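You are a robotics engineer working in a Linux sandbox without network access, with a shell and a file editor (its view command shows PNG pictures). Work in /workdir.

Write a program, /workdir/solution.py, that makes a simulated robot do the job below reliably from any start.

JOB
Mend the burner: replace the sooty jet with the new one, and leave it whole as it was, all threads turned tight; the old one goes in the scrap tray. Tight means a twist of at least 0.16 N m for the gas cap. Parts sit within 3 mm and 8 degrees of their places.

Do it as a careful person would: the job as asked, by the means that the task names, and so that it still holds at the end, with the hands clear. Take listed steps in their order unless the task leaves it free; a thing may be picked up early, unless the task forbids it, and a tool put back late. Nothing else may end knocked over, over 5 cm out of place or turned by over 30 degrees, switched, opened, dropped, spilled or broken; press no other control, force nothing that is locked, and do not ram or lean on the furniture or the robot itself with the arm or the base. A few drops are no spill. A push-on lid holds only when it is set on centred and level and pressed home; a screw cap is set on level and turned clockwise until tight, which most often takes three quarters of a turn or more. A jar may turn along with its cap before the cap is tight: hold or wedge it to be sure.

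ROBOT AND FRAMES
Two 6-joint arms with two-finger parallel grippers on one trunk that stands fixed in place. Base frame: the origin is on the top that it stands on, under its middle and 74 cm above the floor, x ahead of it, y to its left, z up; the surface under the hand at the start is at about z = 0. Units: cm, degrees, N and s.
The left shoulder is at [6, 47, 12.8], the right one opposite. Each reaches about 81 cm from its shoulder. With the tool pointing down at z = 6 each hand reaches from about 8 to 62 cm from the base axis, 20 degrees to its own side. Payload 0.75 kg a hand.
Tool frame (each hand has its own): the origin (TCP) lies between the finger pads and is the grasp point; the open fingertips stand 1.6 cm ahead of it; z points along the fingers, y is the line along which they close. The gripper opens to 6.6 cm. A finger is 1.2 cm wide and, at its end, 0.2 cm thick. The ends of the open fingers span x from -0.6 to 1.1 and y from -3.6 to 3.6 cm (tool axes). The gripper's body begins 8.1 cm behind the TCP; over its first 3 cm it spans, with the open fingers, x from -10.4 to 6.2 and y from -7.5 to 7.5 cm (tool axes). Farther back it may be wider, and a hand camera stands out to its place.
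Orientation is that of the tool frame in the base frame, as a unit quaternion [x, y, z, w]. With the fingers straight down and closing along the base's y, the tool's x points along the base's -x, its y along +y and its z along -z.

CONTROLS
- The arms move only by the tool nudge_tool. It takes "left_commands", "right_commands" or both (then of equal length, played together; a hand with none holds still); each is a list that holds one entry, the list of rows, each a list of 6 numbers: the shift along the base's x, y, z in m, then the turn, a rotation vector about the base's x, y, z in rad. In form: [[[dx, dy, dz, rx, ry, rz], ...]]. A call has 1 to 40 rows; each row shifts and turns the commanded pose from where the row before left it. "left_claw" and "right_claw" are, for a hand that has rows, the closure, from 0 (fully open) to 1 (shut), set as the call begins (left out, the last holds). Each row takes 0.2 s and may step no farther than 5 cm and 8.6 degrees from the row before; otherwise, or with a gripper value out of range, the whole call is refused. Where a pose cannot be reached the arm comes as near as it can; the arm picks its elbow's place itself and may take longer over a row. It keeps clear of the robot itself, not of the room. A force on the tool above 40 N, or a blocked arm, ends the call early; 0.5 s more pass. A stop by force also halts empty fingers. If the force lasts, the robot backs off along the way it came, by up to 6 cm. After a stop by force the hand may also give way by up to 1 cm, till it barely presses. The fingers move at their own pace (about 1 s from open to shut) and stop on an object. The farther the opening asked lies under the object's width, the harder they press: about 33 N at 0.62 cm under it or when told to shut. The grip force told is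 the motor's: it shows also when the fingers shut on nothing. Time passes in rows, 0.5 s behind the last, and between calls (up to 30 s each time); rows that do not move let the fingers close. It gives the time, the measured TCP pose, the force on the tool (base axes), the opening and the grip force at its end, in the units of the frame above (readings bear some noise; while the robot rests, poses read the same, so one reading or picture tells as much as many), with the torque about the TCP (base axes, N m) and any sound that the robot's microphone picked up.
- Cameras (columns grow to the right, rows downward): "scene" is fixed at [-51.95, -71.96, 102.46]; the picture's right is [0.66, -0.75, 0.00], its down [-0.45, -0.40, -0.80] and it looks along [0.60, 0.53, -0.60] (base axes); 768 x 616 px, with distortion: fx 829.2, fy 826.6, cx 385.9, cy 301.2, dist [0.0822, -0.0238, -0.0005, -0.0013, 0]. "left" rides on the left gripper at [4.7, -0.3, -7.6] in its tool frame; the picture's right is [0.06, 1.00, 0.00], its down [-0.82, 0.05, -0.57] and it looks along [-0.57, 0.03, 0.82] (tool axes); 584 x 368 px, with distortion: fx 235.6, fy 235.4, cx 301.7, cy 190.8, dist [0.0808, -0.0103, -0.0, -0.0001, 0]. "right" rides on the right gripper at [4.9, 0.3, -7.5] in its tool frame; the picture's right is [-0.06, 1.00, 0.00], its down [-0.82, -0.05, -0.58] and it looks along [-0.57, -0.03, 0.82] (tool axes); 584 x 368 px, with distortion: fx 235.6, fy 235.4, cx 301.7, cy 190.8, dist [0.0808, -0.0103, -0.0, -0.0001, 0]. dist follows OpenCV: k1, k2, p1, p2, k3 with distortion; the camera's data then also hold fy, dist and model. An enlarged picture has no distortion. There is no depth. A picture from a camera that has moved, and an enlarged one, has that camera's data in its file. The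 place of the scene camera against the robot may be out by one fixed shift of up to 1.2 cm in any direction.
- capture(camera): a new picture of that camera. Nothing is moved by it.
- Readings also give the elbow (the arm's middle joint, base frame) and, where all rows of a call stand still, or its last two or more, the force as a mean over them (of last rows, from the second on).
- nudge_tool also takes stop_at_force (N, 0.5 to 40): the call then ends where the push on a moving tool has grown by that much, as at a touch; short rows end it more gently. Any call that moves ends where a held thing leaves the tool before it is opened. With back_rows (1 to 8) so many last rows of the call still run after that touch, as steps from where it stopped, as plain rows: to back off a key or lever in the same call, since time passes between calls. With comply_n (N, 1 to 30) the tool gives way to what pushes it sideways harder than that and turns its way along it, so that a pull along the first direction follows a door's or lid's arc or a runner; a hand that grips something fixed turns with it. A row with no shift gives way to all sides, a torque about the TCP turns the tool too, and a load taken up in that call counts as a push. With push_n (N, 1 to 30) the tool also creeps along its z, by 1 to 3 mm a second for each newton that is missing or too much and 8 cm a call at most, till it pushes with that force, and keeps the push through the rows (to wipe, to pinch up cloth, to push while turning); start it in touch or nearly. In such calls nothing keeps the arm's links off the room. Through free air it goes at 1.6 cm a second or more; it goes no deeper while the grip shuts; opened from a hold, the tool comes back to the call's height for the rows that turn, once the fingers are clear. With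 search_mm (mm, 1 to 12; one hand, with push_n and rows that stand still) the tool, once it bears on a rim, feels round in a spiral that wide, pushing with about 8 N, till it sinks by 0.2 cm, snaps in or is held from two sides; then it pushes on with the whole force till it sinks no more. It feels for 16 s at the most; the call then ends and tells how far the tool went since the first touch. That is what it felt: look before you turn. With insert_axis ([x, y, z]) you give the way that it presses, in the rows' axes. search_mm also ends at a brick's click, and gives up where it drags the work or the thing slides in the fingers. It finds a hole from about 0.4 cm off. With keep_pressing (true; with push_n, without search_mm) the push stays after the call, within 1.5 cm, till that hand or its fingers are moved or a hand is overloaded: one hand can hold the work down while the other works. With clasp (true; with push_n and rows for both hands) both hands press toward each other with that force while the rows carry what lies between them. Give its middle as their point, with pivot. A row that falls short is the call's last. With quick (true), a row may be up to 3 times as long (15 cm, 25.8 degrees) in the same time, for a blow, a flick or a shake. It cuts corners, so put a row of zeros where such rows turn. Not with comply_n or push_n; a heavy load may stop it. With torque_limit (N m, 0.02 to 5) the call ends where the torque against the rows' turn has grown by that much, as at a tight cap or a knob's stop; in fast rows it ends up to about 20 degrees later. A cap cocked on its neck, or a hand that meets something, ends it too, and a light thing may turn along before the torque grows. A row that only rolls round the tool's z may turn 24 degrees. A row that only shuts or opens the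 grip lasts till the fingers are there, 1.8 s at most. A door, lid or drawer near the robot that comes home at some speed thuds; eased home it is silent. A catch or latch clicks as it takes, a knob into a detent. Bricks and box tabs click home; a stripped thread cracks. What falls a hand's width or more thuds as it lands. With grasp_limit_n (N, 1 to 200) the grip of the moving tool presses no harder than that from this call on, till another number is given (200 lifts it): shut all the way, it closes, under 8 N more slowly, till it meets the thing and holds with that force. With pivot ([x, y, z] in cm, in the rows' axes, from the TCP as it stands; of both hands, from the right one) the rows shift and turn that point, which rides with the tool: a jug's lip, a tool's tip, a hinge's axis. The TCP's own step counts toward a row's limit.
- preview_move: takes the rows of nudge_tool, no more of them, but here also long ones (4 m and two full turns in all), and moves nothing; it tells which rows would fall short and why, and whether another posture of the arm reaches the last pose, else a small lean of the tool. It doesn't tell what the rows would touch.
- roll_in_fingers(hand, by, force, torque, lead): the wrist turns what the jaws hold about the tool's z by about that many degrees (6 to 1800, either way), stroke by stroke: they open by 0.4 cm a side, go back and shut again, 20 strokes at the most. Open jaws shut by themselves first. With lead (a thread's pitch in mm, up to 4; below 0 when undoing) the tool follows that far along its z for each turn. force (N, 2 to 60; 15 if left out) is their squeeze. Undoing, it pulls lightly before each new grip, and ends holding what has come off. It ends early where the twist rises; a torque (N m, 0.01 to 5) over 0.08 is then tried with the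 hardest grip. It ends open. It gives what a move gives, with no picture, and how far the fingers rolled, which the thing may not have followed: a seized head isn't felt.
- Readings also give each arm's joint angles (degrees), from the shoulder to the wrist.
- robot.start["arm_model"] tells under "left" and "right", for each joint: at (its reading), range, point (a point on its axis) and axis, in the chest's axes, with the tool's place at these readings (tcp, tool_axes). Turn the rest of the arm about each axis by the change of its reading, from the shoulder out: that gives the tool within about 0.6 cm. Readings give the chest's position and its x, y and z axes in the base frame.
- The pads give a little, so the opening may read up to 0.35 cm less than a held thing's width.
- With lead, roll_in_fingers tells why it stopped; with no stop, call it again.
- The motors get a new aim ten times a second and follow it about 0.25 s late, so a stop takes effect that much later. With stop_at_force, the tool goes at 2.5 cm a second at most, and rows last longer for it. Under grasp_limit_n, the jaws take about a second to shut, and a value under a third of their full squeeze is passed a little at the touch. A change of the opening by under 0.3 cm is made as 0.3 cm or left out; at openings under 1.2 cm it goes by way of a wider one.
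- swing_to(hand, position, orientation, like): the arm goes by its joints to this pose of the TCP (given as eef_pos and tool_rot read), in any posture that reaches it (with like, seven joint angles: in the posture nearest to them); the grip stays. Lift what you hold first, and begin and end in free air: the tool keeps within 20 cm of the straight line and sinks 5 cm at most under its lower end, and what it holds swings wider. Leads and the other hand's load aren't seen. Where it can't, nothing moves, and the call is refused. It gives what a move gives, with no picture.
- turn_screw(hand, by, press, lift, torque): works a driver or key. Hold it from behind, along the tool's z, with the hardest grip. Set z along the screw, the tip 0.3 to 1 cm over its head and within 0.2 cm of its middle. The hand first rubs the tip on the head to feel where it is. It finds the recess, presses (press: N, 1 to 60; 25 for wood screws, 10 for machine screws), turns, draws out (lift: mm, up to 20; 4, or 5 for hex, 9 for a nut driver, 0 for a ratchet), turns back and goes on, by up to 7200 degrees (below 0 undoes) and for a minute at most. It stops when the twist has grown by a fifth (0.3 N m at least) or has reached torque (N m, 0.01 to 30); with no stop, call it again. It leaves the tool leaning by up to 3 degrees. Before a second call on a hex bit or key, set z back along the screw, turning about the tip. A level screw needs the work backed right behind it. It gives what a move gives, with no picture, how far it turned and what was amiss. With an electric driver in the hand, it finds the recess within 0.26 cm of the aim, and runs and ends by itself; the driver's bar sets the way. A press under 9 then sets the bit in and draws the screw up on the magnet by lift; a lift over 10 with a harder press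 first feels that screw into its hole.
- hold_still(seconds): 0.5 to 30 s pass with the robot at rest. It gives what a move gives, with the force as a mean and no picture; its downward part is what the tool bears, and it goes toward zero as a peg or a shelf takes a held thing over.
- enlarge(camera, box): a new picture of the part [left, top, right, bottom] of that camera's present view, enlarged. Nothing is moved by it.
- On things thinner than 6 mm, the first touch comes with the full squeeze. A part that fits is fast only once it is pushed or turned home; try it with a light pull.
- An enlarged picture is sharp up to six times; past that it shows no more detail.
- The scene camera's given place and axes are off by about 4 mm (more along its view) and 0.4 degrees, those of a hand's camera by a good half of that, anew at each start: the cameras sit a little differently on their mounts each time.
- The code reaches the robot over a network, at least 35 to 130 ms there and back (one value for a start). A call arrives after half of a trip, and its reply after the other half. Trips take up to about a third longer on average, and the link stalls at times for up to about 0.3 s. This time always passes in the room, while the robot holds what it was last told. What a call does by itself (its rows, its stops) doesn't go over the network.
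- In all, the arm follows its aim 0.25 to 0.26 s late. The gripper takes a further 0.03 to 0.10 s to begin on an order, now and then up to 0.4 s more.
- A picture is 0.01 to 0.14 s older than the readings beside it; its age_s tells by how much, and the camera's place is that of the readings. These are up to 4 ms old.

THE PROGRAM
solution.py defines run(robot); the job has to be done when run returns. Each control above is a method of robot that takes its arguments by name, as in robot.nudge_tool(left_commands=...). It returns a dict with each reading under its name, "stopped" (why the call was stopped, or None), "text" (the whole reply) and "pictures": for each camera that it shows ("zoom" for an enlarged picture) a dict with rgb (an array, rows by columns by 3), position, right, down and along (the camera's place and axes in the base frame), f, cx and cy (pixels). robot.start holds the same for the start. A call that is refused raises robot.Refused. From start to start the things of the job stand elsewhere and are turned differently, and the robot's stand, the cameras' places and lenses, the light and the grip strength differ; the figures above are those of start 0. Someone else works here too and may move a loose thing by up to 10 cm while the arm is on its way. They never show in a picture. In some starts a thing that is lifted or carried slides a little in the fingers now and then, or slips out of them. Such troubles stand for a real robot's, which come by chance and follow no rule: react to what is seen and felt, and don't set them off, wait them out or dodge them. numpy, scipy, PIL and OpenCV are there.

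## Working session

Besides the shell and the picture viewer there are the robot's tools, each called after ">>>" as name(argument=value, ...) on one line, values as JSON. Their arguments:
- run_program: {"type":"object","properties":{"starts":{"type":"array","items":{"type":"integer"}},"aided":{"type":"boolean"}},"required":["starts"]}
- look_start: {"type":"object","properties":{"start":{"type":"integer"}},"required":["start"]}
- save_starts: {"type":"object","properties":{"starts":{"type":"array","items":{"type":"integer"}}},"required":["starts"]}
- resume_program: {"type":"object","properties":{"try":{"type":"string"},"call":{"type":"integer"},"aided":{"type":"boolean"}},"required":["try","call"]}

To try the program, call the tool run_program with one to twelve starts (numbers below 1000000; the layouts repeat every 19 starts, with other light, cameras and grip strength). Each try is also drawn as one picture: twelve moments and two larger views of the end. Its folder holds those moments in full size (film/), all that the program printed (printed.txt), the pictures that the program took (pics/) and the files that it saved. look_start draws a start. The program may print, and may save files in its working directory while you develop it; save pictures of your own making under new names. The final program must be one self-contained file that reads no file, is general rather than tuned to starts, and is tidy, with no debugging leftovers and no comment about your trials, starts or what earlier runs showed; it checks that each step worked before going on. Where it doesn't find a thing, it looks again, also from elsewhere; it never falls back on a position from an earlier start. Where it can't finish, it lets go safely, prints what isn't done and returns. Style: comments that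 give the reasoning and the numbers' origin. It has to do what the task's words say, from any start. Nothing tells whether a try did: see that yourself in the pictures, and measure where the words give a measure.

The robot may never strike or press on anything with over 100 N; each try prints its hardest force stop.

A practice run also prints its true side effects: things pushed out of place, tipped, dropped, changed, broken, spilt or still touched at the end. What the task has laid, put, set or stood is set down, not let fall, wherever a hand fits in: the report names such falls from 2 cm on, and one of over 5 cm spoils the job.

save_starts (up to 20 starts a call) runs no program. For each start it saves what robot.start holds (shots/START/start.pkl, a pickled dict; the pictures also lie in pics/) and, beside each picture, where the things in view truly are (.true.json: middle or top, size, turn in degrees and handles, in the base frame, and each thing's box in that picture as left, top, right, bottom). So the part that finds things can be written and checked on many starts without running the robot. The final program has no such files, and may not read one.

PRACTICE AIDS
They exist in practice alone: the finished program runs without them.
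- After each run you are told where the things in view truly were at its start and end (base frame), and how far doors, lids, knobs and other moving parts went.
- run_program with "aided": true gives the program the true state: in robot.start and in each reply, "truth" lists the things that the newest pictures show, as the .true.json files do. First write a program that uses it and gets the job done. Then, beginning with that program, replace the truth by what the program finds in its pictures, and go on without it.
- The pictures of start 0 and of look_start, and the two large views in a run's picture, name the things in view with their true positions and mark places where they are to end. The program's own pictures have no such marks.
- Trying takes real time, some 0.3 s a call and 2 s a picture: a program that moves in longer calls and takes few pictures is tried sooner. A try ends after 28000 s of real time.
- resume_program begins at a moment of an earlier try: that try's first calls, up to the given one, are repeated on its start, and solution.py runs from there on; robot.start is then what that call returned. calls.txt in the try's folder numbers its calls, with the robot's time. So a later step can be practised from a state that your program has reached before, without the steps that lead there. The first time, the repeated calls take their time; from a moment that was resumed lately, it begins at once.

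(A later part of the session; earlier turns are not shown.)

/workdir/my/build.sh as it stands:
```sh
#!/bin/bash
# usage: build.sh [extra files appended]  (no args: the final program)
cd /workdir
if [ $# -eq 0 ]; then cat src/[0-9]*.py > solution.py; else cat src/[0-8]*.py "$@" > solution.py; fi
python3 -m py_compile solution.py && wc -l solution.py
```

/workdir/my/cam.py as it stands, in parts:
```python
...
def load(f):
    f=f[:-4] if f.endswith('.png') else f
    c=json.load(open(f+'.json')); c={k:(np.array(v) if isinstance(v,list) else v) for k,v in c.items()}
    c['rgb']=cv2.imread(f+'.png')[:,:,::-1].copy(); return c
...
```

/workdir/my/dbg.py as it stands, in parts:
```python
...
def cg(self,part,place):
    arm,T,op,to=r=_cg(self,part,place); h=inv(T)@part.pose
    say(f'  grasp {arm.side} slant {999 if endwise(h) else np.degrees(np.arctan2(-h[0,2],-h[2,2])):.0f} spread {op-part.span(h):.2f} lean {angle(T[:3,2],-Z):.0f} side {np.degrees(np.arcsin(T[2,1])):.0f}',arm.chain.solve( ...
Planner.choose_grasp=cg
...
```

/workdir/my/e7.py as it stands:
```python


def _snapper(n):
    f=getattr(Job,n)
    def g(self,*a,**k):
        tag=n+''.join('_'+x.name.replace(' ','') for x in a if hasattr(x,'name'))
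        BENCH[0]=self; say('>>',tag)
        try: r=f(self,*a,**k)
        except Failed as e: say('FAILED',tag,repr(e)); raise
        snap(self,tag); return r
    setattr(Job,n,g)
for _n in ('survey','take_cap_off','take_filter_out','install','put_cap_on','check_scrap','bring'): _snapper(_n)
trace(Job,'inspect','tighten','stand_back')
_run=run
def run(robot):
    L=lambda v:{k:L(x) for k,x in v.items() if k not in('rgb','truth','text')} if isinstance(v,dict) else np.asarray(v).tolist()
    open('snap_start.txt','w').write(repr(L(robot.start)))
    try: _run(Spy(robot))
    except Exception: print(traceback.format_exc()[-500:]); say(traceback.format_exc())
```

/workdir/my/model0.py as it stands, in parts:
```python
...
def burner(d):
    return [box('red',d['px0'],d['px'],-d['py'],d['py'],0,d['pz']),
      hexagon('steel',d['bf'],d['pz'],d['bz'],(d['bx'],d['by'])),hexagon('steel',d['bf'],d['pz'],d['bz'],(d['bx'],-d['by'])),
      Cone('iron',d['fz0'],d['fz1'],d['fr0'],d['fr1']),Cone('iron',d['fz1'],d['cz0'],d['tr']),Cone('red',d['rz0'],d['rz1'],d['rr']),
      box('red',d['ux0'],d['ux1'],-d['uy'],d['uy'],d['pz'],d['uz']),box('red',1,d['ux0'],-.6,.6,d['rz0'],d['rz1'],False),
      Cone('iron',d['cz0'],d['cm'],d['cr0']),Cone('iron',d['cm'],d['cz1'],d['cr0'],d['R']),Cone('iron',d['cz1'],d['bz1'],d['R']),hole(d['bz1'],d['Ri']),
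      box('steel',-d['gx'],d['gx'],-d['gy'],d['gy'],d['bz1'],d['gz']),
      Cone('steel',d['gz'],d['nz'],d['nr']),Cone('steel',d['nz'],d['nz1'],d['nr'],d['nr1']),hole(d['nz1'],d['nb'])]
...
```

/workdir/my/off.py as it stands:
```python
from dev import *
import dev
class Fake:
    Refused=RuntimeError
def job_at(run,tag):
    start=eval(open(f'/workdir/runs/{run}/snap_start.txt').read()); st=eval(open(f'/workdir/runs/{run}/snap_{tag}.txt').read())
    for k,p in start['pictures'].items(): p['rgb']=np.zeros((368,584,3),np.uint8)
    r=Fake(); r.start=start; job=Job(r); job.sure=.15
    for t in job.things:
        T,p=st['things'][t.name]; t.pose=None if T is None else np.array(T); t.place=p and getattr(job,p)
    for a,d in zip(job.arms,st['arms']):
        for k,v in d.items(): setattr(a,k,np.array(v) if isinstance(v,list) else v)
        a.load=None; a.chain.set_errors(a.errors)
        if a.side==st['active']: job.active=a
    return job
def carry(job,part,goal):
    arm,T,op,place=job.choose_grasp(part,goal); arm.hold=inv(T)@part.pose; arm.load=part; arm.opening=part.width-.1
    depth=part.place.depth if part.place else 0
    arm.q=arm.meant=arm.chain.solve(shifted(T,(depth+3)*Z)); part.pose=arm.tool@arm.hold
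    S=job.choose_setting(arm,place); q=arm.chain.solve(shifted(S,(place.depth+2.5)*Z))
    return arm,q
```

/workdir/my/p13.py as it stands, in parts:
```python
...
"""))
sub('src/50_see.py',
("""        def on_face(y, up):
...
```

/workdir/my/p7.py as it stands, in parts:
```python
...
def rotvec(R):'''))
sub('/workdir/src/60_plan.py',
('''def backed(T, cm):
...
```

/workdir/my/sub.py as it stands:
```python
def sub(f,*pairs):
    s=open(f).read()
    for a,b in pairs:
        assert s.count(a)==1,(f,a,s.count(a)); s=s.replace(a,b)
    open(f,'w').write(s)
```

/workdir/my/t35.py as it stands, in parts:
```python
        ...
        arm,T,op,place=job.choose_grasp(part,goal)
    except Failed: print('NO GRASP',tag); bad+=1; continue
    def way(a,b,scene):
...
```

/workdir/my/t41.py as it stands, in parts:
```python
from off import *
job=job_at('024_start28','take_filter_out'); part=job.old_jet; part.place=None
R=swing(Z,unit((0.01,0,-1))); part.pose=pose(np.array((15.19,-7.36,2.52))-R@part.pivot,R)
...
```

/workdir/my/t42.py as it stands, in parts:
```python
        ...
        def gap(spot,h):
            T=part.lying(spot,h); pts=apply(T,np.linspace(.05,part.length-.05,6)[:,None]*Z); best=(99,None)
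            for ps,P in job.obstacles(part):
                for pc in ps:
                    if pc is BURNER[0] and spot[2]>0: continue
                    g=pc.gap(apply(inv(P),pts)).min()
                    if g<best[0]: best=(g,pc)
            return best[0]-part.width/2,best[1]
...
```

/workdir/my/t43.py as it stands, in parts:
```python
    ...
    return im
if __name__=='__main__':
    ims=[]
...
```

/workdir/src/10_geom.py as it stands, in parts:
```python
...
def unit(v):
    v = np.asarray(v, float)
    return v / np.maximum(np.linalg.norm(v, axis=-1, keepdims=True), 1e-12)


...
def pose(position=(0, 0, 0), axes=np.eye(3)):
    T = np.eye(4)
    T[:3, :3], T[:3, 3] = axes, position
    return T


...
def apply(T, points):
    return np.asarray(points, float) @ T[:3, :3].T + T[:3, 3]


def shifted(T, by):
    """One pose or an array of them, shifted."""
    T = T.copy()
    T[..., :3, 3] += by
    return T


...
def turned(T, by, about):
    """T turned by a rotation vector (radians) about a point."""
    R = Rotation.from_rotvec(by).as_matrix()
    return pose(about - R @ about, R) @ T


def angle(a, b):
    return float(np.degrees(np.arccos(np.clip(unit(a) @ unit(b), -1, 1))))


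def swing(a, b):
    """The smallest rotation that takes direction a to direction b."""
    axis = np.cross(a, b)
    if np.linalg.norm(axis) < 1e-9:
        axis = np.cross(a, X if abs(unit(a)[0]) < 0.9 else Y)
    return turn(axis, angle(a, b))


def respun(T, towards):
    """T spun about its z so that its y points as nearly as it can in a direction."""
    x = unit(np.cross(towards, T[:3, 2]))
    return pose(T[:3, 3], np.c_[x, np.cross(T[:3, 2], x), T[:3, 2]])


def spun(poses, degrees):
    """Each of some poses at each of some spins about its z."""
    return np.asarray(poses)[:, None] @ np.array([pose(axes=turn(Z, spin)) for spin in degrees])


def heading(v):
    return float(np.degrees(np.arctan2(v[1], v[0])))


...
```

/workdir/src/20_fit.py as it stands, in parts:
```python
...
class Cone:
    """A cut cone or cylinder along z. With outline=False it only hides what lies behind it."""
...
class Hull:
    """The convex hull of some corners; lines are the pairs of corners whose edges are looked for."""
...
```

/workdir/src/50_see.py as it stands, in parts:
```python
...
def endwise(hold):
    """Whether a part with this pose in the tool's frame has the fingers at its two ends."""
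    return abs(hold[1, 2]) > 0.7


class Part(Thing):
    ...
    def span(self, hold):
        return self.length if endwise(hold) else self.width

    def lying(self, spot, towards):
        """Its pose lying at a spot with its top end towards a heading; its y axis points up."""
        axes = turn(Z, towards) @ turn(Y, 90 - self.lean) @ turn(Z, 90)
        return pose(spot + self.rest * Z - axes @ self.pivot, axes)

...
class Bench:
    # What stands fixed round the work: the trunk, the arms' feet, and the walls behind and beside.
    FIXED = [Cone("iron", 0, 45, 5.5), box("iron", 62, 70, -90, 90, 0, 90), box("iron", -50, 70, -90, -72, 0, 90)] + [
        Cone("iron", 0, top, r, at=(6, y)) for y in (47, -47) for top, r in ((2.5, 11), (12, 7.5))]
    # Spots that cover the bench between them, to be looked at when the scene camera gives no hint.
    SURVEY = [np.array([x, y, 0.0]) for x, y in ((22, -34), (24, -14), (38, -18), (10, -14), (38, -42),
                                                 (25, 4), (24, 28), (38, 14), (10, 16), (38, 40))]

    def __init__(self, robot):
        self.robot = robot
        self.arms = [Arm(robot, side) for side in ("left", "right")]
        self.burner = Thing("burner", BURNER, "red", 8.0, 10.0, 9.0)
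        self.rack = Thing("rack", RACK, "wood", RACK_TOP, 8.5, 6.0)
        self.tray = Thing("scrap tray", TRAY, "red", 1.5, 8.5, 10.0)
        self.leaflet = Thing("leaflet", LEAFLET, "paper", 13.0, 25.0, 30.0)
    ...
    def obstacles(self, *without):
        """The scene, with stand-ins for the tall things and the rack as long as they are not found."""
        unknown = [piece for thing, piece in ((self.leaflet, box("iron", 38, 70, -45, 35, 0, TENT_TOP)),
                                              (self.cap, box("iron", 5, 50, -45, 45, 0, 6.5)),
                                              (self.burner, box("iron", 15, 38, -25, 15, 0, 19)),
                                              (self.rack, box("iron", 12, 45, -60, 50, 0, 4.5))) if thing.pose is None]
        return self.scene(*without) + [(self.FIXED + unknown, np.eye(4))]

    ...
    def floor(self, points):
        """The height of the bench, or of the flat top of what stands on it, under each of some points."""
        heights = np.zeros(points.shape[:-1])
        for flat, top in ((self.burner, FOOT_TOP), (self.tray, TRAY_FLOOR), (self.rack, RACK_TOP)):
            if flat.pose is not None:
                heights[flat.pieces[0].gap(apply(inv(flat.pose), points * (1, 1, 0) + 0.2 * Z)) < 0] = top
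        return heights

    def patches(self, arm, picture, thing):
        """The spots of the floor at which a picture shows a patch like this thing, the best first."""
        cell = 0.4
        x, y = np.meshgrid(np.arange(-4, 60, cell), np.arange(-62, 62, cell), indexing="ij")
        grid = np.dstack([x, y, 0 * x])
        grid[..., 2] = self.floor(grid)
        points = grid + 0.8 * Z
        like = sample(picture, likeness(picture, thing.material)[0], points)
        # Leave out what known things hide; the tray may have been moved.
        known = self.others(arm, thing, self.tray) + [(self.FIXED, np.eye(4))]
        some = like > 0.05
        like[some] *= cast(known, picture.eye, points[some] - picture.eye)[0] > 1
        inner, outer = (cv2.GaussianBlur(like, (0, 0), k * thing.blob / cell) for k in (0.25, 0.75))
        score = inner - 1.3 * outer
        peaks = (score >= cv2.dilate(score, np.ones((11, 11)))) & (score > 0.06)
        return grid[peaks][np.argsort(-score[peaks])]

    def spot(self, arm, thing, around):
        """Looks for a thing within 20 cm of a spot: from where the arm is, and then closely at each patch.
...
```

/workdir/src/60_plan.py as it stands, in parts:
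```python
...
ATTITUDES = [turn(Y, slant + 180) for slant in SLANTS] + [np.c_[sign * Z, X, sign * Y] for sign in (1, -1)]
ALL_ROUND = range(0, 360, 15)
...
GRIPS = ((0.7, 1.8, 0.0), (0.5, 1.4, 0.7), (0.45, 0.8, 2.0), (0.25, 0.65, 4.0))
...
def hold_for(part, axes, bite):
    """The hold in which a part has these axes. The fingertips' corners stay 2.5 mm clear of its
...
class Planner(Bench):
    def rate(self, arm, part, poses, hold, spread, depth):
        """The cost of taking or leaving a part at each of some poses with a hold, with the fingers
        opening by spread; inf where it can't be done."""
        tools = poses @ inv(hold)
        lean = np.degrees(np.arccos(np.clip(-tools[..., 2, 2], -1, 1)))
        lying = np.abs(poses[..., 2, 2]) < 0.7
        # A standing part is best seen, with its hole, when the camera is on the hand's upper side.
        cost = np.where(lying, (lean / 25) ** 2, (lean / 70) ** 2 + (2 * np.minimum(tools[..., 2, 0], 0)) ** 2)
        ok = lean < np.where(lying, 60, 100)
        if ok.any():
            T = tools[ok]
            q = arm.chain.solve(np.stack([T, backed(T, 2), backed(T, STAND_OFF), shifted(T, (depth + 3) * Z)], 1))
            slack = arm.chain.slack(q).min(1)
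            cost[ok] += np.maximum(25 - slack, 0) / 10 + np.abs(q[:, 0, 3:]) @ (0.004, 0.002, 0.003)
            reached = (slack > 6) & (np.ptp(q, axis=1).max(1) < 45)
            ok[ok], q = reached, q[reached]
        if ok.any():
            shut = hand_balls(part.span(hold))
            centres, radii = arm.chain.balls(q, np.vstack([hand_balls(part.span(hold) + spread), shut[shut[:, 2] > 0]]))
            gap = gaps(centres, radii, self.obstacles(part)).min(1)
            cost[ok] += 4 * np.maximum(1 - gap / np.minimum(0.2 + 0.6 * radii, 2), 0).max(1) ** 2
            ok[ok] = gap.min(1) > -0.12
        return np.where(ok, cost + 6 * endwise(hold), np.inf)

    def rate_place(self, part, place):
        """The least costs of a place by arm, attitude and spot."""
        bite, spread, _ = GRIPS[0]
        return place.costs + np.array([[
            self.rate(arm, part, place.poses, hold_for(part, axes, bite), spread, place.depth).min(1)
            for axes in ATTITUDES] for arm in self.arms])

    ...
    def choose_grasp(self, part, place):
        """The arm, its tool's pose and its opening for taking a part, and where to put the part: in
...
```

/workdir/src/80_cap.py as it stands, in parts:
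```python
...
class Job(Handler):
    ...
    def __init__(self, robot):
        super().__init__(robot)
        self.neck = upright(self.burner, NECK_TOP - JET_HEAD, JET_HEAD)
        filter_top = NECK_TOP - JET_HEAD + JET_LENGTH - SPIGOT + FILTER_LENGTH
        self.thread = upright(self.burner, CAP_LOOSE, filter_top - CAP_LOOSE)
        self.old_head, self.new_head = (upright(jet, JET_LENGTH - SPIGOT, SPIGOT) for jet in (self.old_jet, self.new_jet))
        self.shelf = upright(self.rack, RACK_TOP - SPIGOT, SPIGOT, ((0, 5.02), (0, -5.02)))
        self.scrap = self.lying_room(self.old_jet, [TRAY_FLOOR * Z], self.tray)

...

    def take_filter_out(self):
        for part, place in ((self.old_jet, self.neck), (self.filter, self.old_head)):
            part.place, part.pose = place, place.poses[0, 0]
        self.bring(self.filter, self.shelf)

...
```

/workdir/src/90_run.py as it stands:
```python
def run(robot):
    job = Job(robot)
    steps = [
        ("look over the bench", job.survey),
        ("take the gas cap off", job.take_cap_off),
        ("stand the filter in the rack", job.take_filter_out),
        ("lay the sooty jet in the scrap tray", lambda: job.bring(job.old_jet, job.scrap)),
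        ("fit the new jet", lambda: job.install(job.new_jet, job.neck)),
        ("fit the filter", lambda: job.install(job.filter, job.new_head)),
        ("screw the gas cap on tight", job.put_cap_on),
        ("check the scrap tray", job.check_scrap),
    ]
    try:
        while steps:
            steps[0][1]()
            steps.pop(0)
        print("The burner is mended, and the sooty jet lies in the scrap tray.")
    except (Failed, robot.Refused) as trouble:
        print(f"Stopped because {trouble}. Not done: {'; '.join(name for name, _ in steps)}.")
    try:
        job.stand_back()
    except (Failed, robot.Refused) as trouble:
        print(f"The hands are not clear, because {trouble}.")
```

```bash
cd /workdir; cat > my/p14.py <<'EOF'
from sub import sub
sub('src/50_see.py',
("""    # What stands fixed round the work: the trunk, the arms' feet, and the walls behind and beside.
    FIXED = [Cone("iron", 0, 45, 5.5), box("iron", 62, 70, -90, 90, 0, 90), box("iron", -50, 70, -90, -72, 0, 90)] + [
        Cone("iron", 0, top, r, at=(6, y)) for y in (47, -47) for top, r in ((2.5, 11), (12, 7.5))]
""","""    # What stands fixed round the work, as near as it ever comes: the board behind, the wall on the right
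    # with its post, the trunk (foot, leaning mast and head) and the arms' feet.
    FIXED = [box("iron", 74, 90, -90, 90, 0, 90), box("iron", -50, 90, -90, -67, 0, 90),
             box("iron", -20, -2, -90, -62, 0, 90), Cone("iron", 0, 13, 4.7), box("iron", -21, -1, -8, 8, 58, 78),
             Hull("iron", [(x + dx, y, z) for x, z in ((-1, 13), (-16, 58)) for dx in (-3, 3) for y in (-3, 3)]),
             *(Cone("iron", 0, top, r, at=(6, y)) for y in (47, -47) for top, r in ((2.5, 11), (12, 7.5)))]
"""),
("""((22, -34), (24, -14), (38, -18), (10, -14), (38, -42),
                                                 (25, 4), (24, 28), (38, 14), (10, 16), (38, 40))]""",
"""((22, -34), (24, -14), (38, -18), (6, -14), (44, -44),
                                                 (25, 4), (24, 28), (38, 14), (6, 16), (44, 40))]"""),
("np.arange(-4, 60, cell)","np.arange(-12, 66, cell)"))
EOF
PYTHONPATH=my python3 my/p14.py; cd my; cat > t40.py <<'EOF'
from off import *
CASES=[('024_start22','take_filter_out','old_jet','scrap',(15.56,3.89,.58),(-.54,-.83,.14)),
('024_start25','install_newjet','filter','new_head',(30.9,-5.31,.715),(1,.1,0)),
('024_start27','install_newjet','filter','new_head',(31.79,-27.87,.715),(-.31,-.95,0)),
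('024_start28','take_filter_out','old_jet','scrap',(15.19,-7.36,2.52),(0.01,0,-1)),
('025_start25','install_newjet','filter','new_head',(30.43,-27.23,.7),(.35,-.94,0)),
('025_start29','install_newjet','filter','new_head',(-1.9,-5.4,.75),(.79,.62,0)),
('025_start30','bring_sootyjet','new_jet','neck',(24.28,.7,.99),(-.95,.29,-.15))]
def setup(run,tag,name,goal,mid,z):
    job=job_at(run,tag); part=getattr(job,name); part.place=None
    R=swing(Z,unit(z)); part.pose=pose(np.array(mid)-R@part.pivot,R); return job,part,getattr(job,goal)
def describe(job,part,goal):
    try:
        arm,T,op,place=job.choose_grasp(part,goal); h=inv(T)@part.pose
        return f'{arm.side} slant {999 if endwise(h) else np.degrees(np.arctan2(-h[0,2],-h[2,2])):.0f} spread {op-part.span(h):.2f} lean {angle(T[:3,2],-Z):.0f} side {np.degrees(np.arcsin(T[2,1])):.0f} '+('' if place is goal else 'STAGE')
    except Failed as e: return 'NO GRASP'
def why(job,part):
    standing = abs(part.pose[2, 2]) > 0.7
    poses = spun([part.pose if standing else respun(part.pose, Z)], ALL_ROUND)[0]
    for arm in job.arms:
        out=[]
        for slant,axes in zip((*SLANTS,998,999),ATTITUDES):
            c=min(job.rate(arm, part, poses, hold_for(part, axes, bite), spread, 0).min() for bite, spread, cost in GRIPS)
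            if c<99: out.append(f'{slant}:{c:.1f}')
        print('   ',arm.side,*out)
if __name__=='__main__':
  for c in CASES:
    job,part,goal=setup(*c); t=time.time(); d=describe(job,part,goal); print(c[0],c[2],d,f'{time.time()-t:.1f}s')
    if d=='NO GRASP': why(job,part)
EOF
OMP_NUM_THREADS=1 python3 t40.py
```

```text
024_start22 old_jet left slant -80 spread 0.80 lean 15 side -15  0.9s
024_start25 filter right slant -80 spread 0.65 lean 18 side -15  1.1s
024_start27 filter right slant -90 spread 0.65 lean 30 side 30  6.7s
024_start28 old_jet right slant 135 spread 1.80 lean 45 side 0 STAGE 4.6s
025_start25 filter NO GRASP 6.1s
    left
    right
025_start29 filter NO GRASP 7.1s
    left
    right
025_start30 new_jet left slant -60 spread 0.65 lean 39 side 0  1.2s
```

```bash
cd /workdir/my; cat > t48.py <<'EOF'
from off import *
# landings like those of the drop runs: scattered round the ways, kept where they are close to something
rng=np.random.default_rng(5); cases=[]
for run in ('021_start7','021_start11','021_start15','021_start17','021_start18','021_start16'):
    job=job_at(run,'take_filter_out'); n=0
    while n<14:
        name=['filter','new_jet','filter','cap','filter','new_jet','filter'][n%7]; part=getattr(job,name)
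        c=job.burner.pose[:3,3]+(0,-rng.uniform(0,33)*(name=='filter'),0); spot=c+np.r_[rng.normal(0,6,2),0]; spot[2]=job.floor(spot[None])[0]
        if spot[2]>1: continue
        T=part.lying(spot,rng.uniform(0,360)); pts=apply(T,np.linspace(.1,part.length-.1,6)[:,None]*Z)
        g=min(pc.gap(apply(inv(P),pts)).min() for ps,P in job.obstacles(part,job.new_jet) for pc in ps if not(pc is BURNER[0] and spot[2]>0))-part.width/2
        if not -.05<g<1.2: continue
        cases.append((run,name,T)); n+=1
pickle.dump(cases,open('cases.pkl','wb'))
EOF
OMP_NUM_THREADS=1 python3 t48.py; cat > t49.py <<'EOF'
from off import *
import inspect,textwrap
src=open('/workdir/src/60_plan.py').read()
a=src.index('    def rate('); b=src.index('    def rate_place'); base=textwrap.dedent(src[a:b])
def variant(*pairs):
    s=base
    for x,y in pairs: assert x in s,x; s=s.replace(x,y)
    d={}; exec(s,globals(),d); return d['rate']
loose=("gap.min(1) > -0.12","(gap + 0.2*radii).min(1) > -0.1")
slack=("slack > 6","slack > 3")
V={'base':(variant(),(0,),(0,)),'loose':(variant(loose),(0,),(0,)),'loose+slack':(variant(loose,slack),(0,),(0,)),'yaw':(variant(),(-20,20),(0,)),'yaw+loose':(variant(loose),(-20,20),(0,)),'off+loose':(variant(loose),(0,),(-.5,.55))}
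cases=pickle.load(open('cases.pkl','rb'))[int(sys.argv[1])::2]
for run,name,T in cases:
    job=job_at(run,'take_filter_out'); part=getattr(job,name); part.place=None
    if part is not job.new_jet: job.new_jet.pose=None
    part.pose=T; out=[]
    for k,(rate,yaws,offs) in V.items():
        poses=spun([turned(respun(T,Z),np.radians(y)*Z,apply(T,part.grip*Z)) for y in yaws],ALL_ROUND).reshape(-1,4,4)
        c=np.array([[min(rate(job,arm,part,poses,shifted(hold_for(part,axes,bite),o*X*endwise(axes)),spread,0).min()+cost for o in (offs if endwise(axes) else (0,)) for bite,spread,cost in (GRIPS if len(yaws)==1 else GRIPS[:2] if not endwise(axes) else GRIPS[:3])) for axes in ATTITUDES] for arm in job.arms]).min(0)
        out.append(f'{k}:{c[:-2].min():.0f}/{c[-2:].min():.0f}')
        if k=='base' and c.min()<99: break
    print('ok' if len(out)==1 else 'XX',run[4:],name,(part.middle-job.burner.pose[:3,3]).round(1),round(heading(T[:,2])),*out,flush=True)
EOF
OMP_NUM_THREADS=1 python3 t49.py 0 > o1.txt & OMP_NUM_THREADS=1 python3 t49.py 1 > o2.txt; wait; cat o1.txt o2.txt | grep -c ^ok; cat o1.txt o2.txt | grep -v ^ok | cut -c1-200
```

```text
83
XX start16 new_jet [-0.6 -3.2  1.1] 16 base:inf/inf loose:inf/inf loose+slack:inf/inf yaw:inf/inf yaw+loose:inf/inf off+loose:inf/inf
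```

```bash
cd /workdir/my; cat > t50.py <<'EOF'
from t42 import *
rng=np.random.default_rng(6); cases=[]
for run in ('021_start7','021_start11','021_start15','021_start17','021_start18','021_start16'):
    job=job_at(run,'take_filter_out'); job.new_jet.pose=None; n=0
    while n<12:
        name=['filter','new_jet','filter','filter'][n%4]; part=getattr(job,name)
        spot=(job.rack.pose[:3,3]+np.r_[rng.uniform(-4,4),rng.uniform(-6,10),0]) if n%3==0 else job.burner.pose[:3,3]+np.r_[rng.uniform(-4,4,2),0] if n%3==1 else apply(job.leaflet.pose,(-rng.uniform(11,13),rng.uniform(-20,20),0)) if n%2 else apply(job.tray.pose,(rng.uniform(-7,7),rng.uniform(-8,0),0))
        spot[2]=job.floor(spot[None])[0]
        if spot[2]>1: continue
        T=part.lying(spot,rng.uniform(0,360)); pts=apply(T,np.linspace(.1,part.length-.1,6)[:,None]*Z)
        g=min(pc.gap(apply(inv(P),pts)).min() for ps,P in job.obstacles(part) for pc in ps if not(pc in(BURNER[0],TRAY[0]) and spot[2]>0))-part.width/2
        if not -.05<g<.5: continue
        cases.append((run,name,T)); n+=1
pickle.dump(cases,open('cases.pkl','wb'))
EOF
OMP_NUM_THREADS=1 python3 t50.py; OMP_NUM_THREADS=1 python3 t49.py 0 > o1.txt & OMP_NUM_THREADS=1 python3 t49.py 1 > o2.txt; wait; cat o1.txt o2.txt | grep -c ^ok; cat o1.txt o2.txt | grep -v ^ok | cut -c1-200
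```

```text
66
XX start15 filter [-2.6 -0.4  1.3] 82 base:inf/inf loose:inf/21 loose+slack:inf/21 yaw:inf/inf yaw+loose:inf/17 off+loose:inf/19
XX start17 filter [-1.7 -1.6  1.3] 154 base:inf/inf loose:inf/inf loose+slack:inf/inf yaw:11/20 yaw+loose:11/20 off+loose:inf/inf
XX start11 filter [  3.7 -28.7   0.8] 125 base:inf/inf loose:13/21 loose+slack:13/21 yaw:inf/14 yaw+loose:11/14 off+loose:13/17
XX start15 filter [ -3.7 -35.8   0.8] -8 base:inf/inf loose:inf/inf loose+slack:inf/inf yaw:inf/inf yaw+loose:inf/inf off+loose:inf/inf
XX start17 new_jet [-1.6 -2.   1.1] -13 base:inf/inf loose:inf/inf loose+slack:inf/inf yaw:inf/inf yaw+loose:inf/18 off+loose:inf/inf
XX start18 new_jet [-3.   1.   1.1] -73 base:inf/inf loose:inf/17 loose+slack:inf/17 yaw:inf/inf yaw+loose:inf/17 off+loose:inf/15
```

```bash
cd /workdir; cat > my/p15.py <<'EOF'
from sub import sub
sub('src/60_plan.py',
("""            ok[ok] = gap.min(1) > -0.12
""","""            cost[ok] += 10 * (gap.min(1) < -0.12)       # only in need is the balls' margin used up
            ok[ok] = (gap + 0.2 * radii).min(1) > -0.1
"""))
EOF
PYTHONPATH=my python3 my/p15.py; cd my; OMP_NUM_THREADS=1 python3 t40.py; cd ..; my/build.sh my/dbg.py src/90_run.py my/e7.py
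```

```text
024_start22 old_jet left slant -80 spread 0.80 lean 15 side -15  0.9s
024_start25 filter right slant -80 spread 0.65 lean 18 side -15  1.1s
024_start27 filter right slant -90 spread 0.65 lean 30 side 30  6.1s
024_start28 old_jet right slant 135 spread 1.80 lean 45 side 0 STAGE 4.5s
025_start25 filter NO GRASP 5.7s
    left
    right
025_start29 filter NO GRASP 6.2s
    left
    right
025_start30 new_jet left slant -60 spread 0.65 lean 39 side 0  1.1s
1778 solution.py
```

>>> run_program(starts=[38,39,40,41,42,43,44,45,46,47,48,49], aided=true)

```text
start 38: the program ran to its end; ended at 644 s after 325 calls; force stops 0; side effects: none; picture: runs/027_start38/film.png
truly, at the start (base frame, cm): new jet middle [24.2, -4.5, 1.0], turned 98.0 degrees; gas cap middle [27.0, 2.0, 15.8], turned -90.0 degrees; scrap tray top [27.0, 38.0, 0.4], turned -90.0 degrees; scrap tray middle [27.0, 38.0, 1.4], turned -90.0 degrees; leaflet middle [52.1, 1.7, 13.3], turned -92.0 degrees
truly, at the end (base frame, cm): gas cap middle [27.0, 2.0, 15.8], turned 59.0 degrees; sooty jet middle [26.4, 37.9, 1.0], turned 95.0 degrees; scrap tray top [27.0, 38.0, 0.4], turned -90.0 degrees; scrap tray middle [27.0, 38.0, 1.4], turned -90.0 degrees
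truly, parts that move: ball valve lever turns from 90 (shut) to 0 (open) degrees: 0 at the start, 0 to 0 on the way, 0 at the end
The burner is mended, and the sooty jet lies in the scrap tray.

start 39: the program ran to its end; ended at 639 s after 329 calls; force stops 0; side effects: none; picture: runs/027_start39/film.png
truly, at the start (base frame, cm): new jet middle [44.5, -18.5, 0.6], turned -82.0 degrees; gas cap middle [27.0, 2.0, 15.8], turned -90.0 degrees; scrap tray top [27.0, 38.0, 0.4], turned -90.0 degrees; scrap tray middle [27.0, 38.0, 1.4], turned -90.0 degrees; leaflet middle [63.1, 10.3, 13.3], turned -96.0 degrees
truly, at the end (base frame, cm): gas cap middle [27.0, 2.0, 15.8], turned 100.0 degrees; sooty jet middle [27.0, 38.5, 1.0], turned -101.0 degrees; scrap tray top [27.0, 38.0, 0.4], turned -90.0 degrees; scrap tray middle [27.0, 38.0, 1.4], turned -90.0 degrees
The burner is mended, and the sooty jet lies in the scrap tray.

start 40: the program ran to its end; ended at 524 s after 293 calls; force stops 0; side effects: none; picture: runs/027_start40/film.png
truly, at the start (base frame, cm): new jet middle [25.0, -37.4, 0.6], turned 81.0 degrees; gas cap middle [22.0, -8.0, 15.8], turned -90.0 degrees; scrap tray top [22.0, 28.0, 0.4], turned -90.0 degrees; scrap tray middle [22.0, 28.0, 1.4], turned -90.0 degrees
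truly, at the end (base frame, cm): gas cap middle [22.0, -8.0, 15.8], turned 57.0 degrees; sooty jet middle [22.3, 27.9, 1.0], turned 169.0 degrees; scrap tray top [22.0, 28.0, 0.4], turned -90.0 degrees; scrap tray middle [22.0, 28.0, 1.4], turned -90.0 degrees
truly, parts that move: ball valve lever turns from 90 (shut) to 0 (open) degrees: 0 at the start, 0 to 0 on the way, 0 at the end
The burner is mended, and the sooty jet lies in the scrap tray.

start 41: the program ran to its end; ended at 621 s after 303 calls; force stops 0; side effects: none; picture: runs/027_start41/film.png
truly, at the start (base frame, cm): new jet middle [16.7, -12.5, 0.6], turned 83.0 degrees; gas cap middle [22.0, 2.0, 15.8], turned -90.0 degrees; scrap tray top [22.0, 38.0, 0.4], turned -90.0 degrees; scrap tray middle [22.0, 38.0, 1.4], turned -90.0 degrees; ball valve lever middle [63.2, -52.0, 4.8], turned to 0.0 degrees (shut 90.0, open 0.0)
truly, at the end (base frame, cm): gas cap middle [22.0, 2.0, 15.8], turned 83.0 degrees; sooty jet middle [22.4, 37.8, 1.0], turned 173.0 degrees; scrap tray top [22.0, 38.0, 0.4], turned -90.0 degrees; scrap tray middle [22.0, 38.0, 1.4], turned -90.0 degrees; ball valve lever middle [63.2, -52.0, 4.8], turned to 0.0 degrees (shut 90.0, open 0.0)
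truly, parts that move: ball valve lever turns from 90 (shut) to 0 (open) degrees: 0 at the start, 0 to 0 on the way, 0 at the end
The burner is mended, and the sooty jet lies in the scrap tray.

start 42: the program ran to its end; ended at 516 s after 275 calls; force stops 0; side effects: none; picture: runs/027_start42/film.png
truly, at the start (base frame, cm): new jet middle [27.9, -34.2, 0.6], turned 101.0 degrees; gas cap middle [22.0, -13.0, 15.8], turned -90.0 degrees; scrap tray top [22.0, 23.0, 0.4], turned -90.0 degrees; leaflet middle [57.2, -23.5, 13.3], turned -81.0 degrees; scrap tray middle [22.0, 23.0, 1.4], turned -90.0 degrees
truly, at the end (base frame, cm): gas cap middle [22.0, -13.0, 15.8], turned 54.0 degrees; sooty jet middle [22.5, 23.1, 1.0], turned 171.0 degrees; scrap tray top [22.0, 23.0, 0.4], turned -90.0 degrees; scrap tray middle [22.0, 23.0, 1.4], turned -90.0 degrees; leaflet middle [57.2, -23.5, 13.3], turned -81.0 degrees
The burner is mended, and the sooty jet lies in the scrap tray.

start 43: the program ran to its end; ended at 556 s after 273 calls; force stops 0; side effects: none; picture: runs/027_start43/film.png
truly, at the start (base frame, cm): new jet middle [20.7, -24.9, 0.6], turned 25.0 degrees; gas cap middle [22.0, -13.0, 15.8], turned -90.0 degrees; scrap tray top [22.0, 23.0, 0.4], turned -90.0 degrees; leaflet middle [60.4, -12.5, 13.3], turned -94.0 degrees; scrap tray middle [22.0, 23.0, 1.4], turned -90.0 degrees
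truly, at the end (base frame, cm): gas cap middle [22.0, -13.0, 15.8], turned 89.0 degrees; sooty jet middle [22.3, 22.9, 1.0], turned 170.0 degrees; scrap tray top [22.0, 23.0, 0.4], turned -90.0 degrees; scrap tray middle [22.0, 23.0, 1.4], turned -90.0 degrees
truly, parts that move: ball valve lever turns from 90 (shut) to 0 (open) degrees: 0 at the start, 0 to 0 on the way, 0 at the end
The burner is mended, and the sooty jet lies in the scrap tray.

start 44: the program ran to its end; ended at 538 s after 278 calls; force stops 0; side effects: none; picture: runs/027_start44/film.png
truly, at the start (base frame, cm): new jet middle [10.7, -13.2, 0.6], turned -139.0 degrees; gas cap middle [27.0, 2.0, 15.8], turned -90.0 degrees; scrap tray top [27.0, 38.0, 0.4], turned -90.0 degrees; scrap tray middle [27.0, 38.0, 1.4], turned -90.0 degrees; leaflet middle [58.7, -0.1, 13.3], turned -70.0 degrees
truly, at the end (base frame, cm): gas cap middle [27.0, 2.0, 15.8], turned 84.0 degrees; sooty jet middle [26.9, 38.3, 1.0], turned -101.0 degrees; scrap tray top [27.0, 38.0, 0.4], turned -90.0 degrees; scrap tray middle [27.0, 38.0, 1.4], turned -90.0 degrees
The burner is mended, and the sooty jet lies in the scrap tray.

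start 45: the program ran to its end; ended at 569 s after 298 calls; force stops 0; side effects: none; picture: runs/027_start45/film.png
truly, at the start (base frame, cm): new jet middle [23.8, -16.6, 0.6], turned -12.0 degrees; gas cap middle [22.0, -3.0, 15.8], turned -90.0 degrees; scrap tray top [22.0, 33.0, 0.4], turned -90.0 degrees; leaflet middle [50.3, -7.2, 13.3], turned -80.0 degrees; scrap tray middle [22.0, 33.0, 1.4], turned -90.0 degrees
truly, at the end (base frame, cm): gas cap middle [22.0, -3.0, 15.8], turned -11.0 degrees; sooty jet middle [21.9, 33.5, 1.0], turned -101.0 degrees; scrap tray top [22.0, 33.0, 0.4], turned -90.0 degrees; scrap tray middle [22.0, 33.0, 1.4], turned -90.0 degrees; ball valve lever middle [63.3, -57.0, 4.8], turned to 0.0 degrees (shut 90.0, open 0.0)
truly, parts that move: ball valve lever turns from 90 (shut) to 0 (open) degrees: 0 at the start, 0 to 0 on the way, 0 at the end
The burner is mended, and the sooty jet lies in the scrap tray.

start 46: the program ran to its end; ended at 526 s after 275 calls; force stops 0; side effects: none; picture: runs/027_start46/film.png
truly, at the start (base frame, cm): new jet middle [13.1, -28.0, 0.6], turned -112.0 degrees; gas cap middle [27.0, 2.0, 15.8], turned -90.0 degrees; scrap tray top [27.0, 38.0, 0.4], turned -90.0 degrees; scrap tray middle [27.0, 38.0, 1.4], turned -90.0 degrees
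truly, at the end (base frame, cm): gas cap middle [27.0, 2.0, 15.8], turned 79.0 degrees; sooty jet middle [27.0, 38.5, 1.0], turned -100.0 degrees; scrap tray top [27.0, 38.0, 0.4], turned -90.0 degrees; scrap tray middle [27.0, 38.0, 1.4], turned -90.0 degrees
The burner is mended, and the sooty jet lies in the scrap tray.

start 47: the program ran to its end; ended at 497 s after 265 calls; force stops 0; side effects: none; picture: runs/027_start47/film.png
truly, at the start (base frame, cm): new jet middle [34.0, -14.3, 0.6], turned -148.0 degrees; gas cap middle [27.0, -3.0, 15.8], turned -90.0 degrees; scrap tray top [27.0, 33.0, 0.4], turned -90.0 degrees; leaflet middle [52.9, -1.4, 13.3], turned -100.0 degrees; scrap tray middle [27.0, 33.0, 1.4], turned -90.0 degrees
truly, at the end (base frame, cm): gas cap middle [27.0, -3.0, 15.8], turned 45.0 degrees; sooty jet middle [26.9, 32.5, 1.0], turned -175.0 degrees; scrap tray top [27.0, 33.0, 0.4], turned -90.0 degrees; scrap tray middle [27.0, 33.0, 1.4], turned -90.0 degrees
The burner is mended, and the sooty jet lies in the scrap tray.

start 48: the program ran to its end; ended at 203 s after 107 calls; force stops 0; side effects: gas filter is still touched; picture: runs/027_start48/film.png
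truly, at the start (base frame, cm): new jet middle [38.5, 4.4, 0.6], turned -57.0 degrees; gas cap middle [27.0, 2.0, 15.8], turned -90.0 degrees; scrap tray top [27.0, 38.0, 0.4], turned -90.0 degrees; scrap tray middle [27.0, 38.0, 1.4], turned -90.0 degrees; leaflet middle [63.2, 4.8, 13.3], turned -92.0 degrees
truly, at the end (base frame, cm): new jet middle [38.5, 4.4, 0.6], turned -57.0 degrees; gas filter middle [27.0, 2.0, 18.6], turned -94.0 degrees; gas cap middle [9.8, 17.9, 3.1], turned -33.0 degrees; sooty jet middle [27.0, 2.0, 12.8], turned -91.0 degrees; scrap tray top [27.0, 38.0, 0.4], turned -90.0 degrees; scrap tray middle [27.0, 38.0, 1.4], turned -90.0 degrees; leaflet middle [63.2, 4.8, 13.3], turned -92.0 degrees
Stopped because there is no room to put the gas filter down. Not done: stand the filter in the rack; lay the sooty jet in the scrap tray; fit the new jet; fit the filter; screw the gas cap on tight; check the scrap tray.
The hands are not clear, because there is no room to put the gas filter down.

start 49: the program ran to its end; ended at 556 s after 288 calls; force stops 0; side effects: none; picture: runs/027_start49/film.png
truly, at the start (base frame, cm): new jet middle [16.9, 0.9, 0.6], turned 80.0 degrees; gas cap middle [27.0, 2.0, 15.8], turned -90.0 degrees; scrap tray top [27.0, 38.0, 0.4], turned -90.0 degrees; scrap tray middle [27.0, 38.0, 1.4], turned -90.0 degrees
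truly, at the end (base frame, cm): gas cap middle [27.0, 2.0, 15.8], turned 17.0 degrees; sooty jet middle [27.0, 38.4, 1.0], turned -101.0 degrees; scrap tray top [27.0, 38.0, 0.4], turned -90.0 degrees; scrap tray middle [27.0, 38.0, 1.4], turned -90.0 degrees
truly, parts that move: ball valve lever turns from 90 (shut) to 0 (open) degrees: 0 at the start, 0 to 0 on the way, 0 at the end
The burner is mended, and the sooty jet lies in the scrap tray.
```

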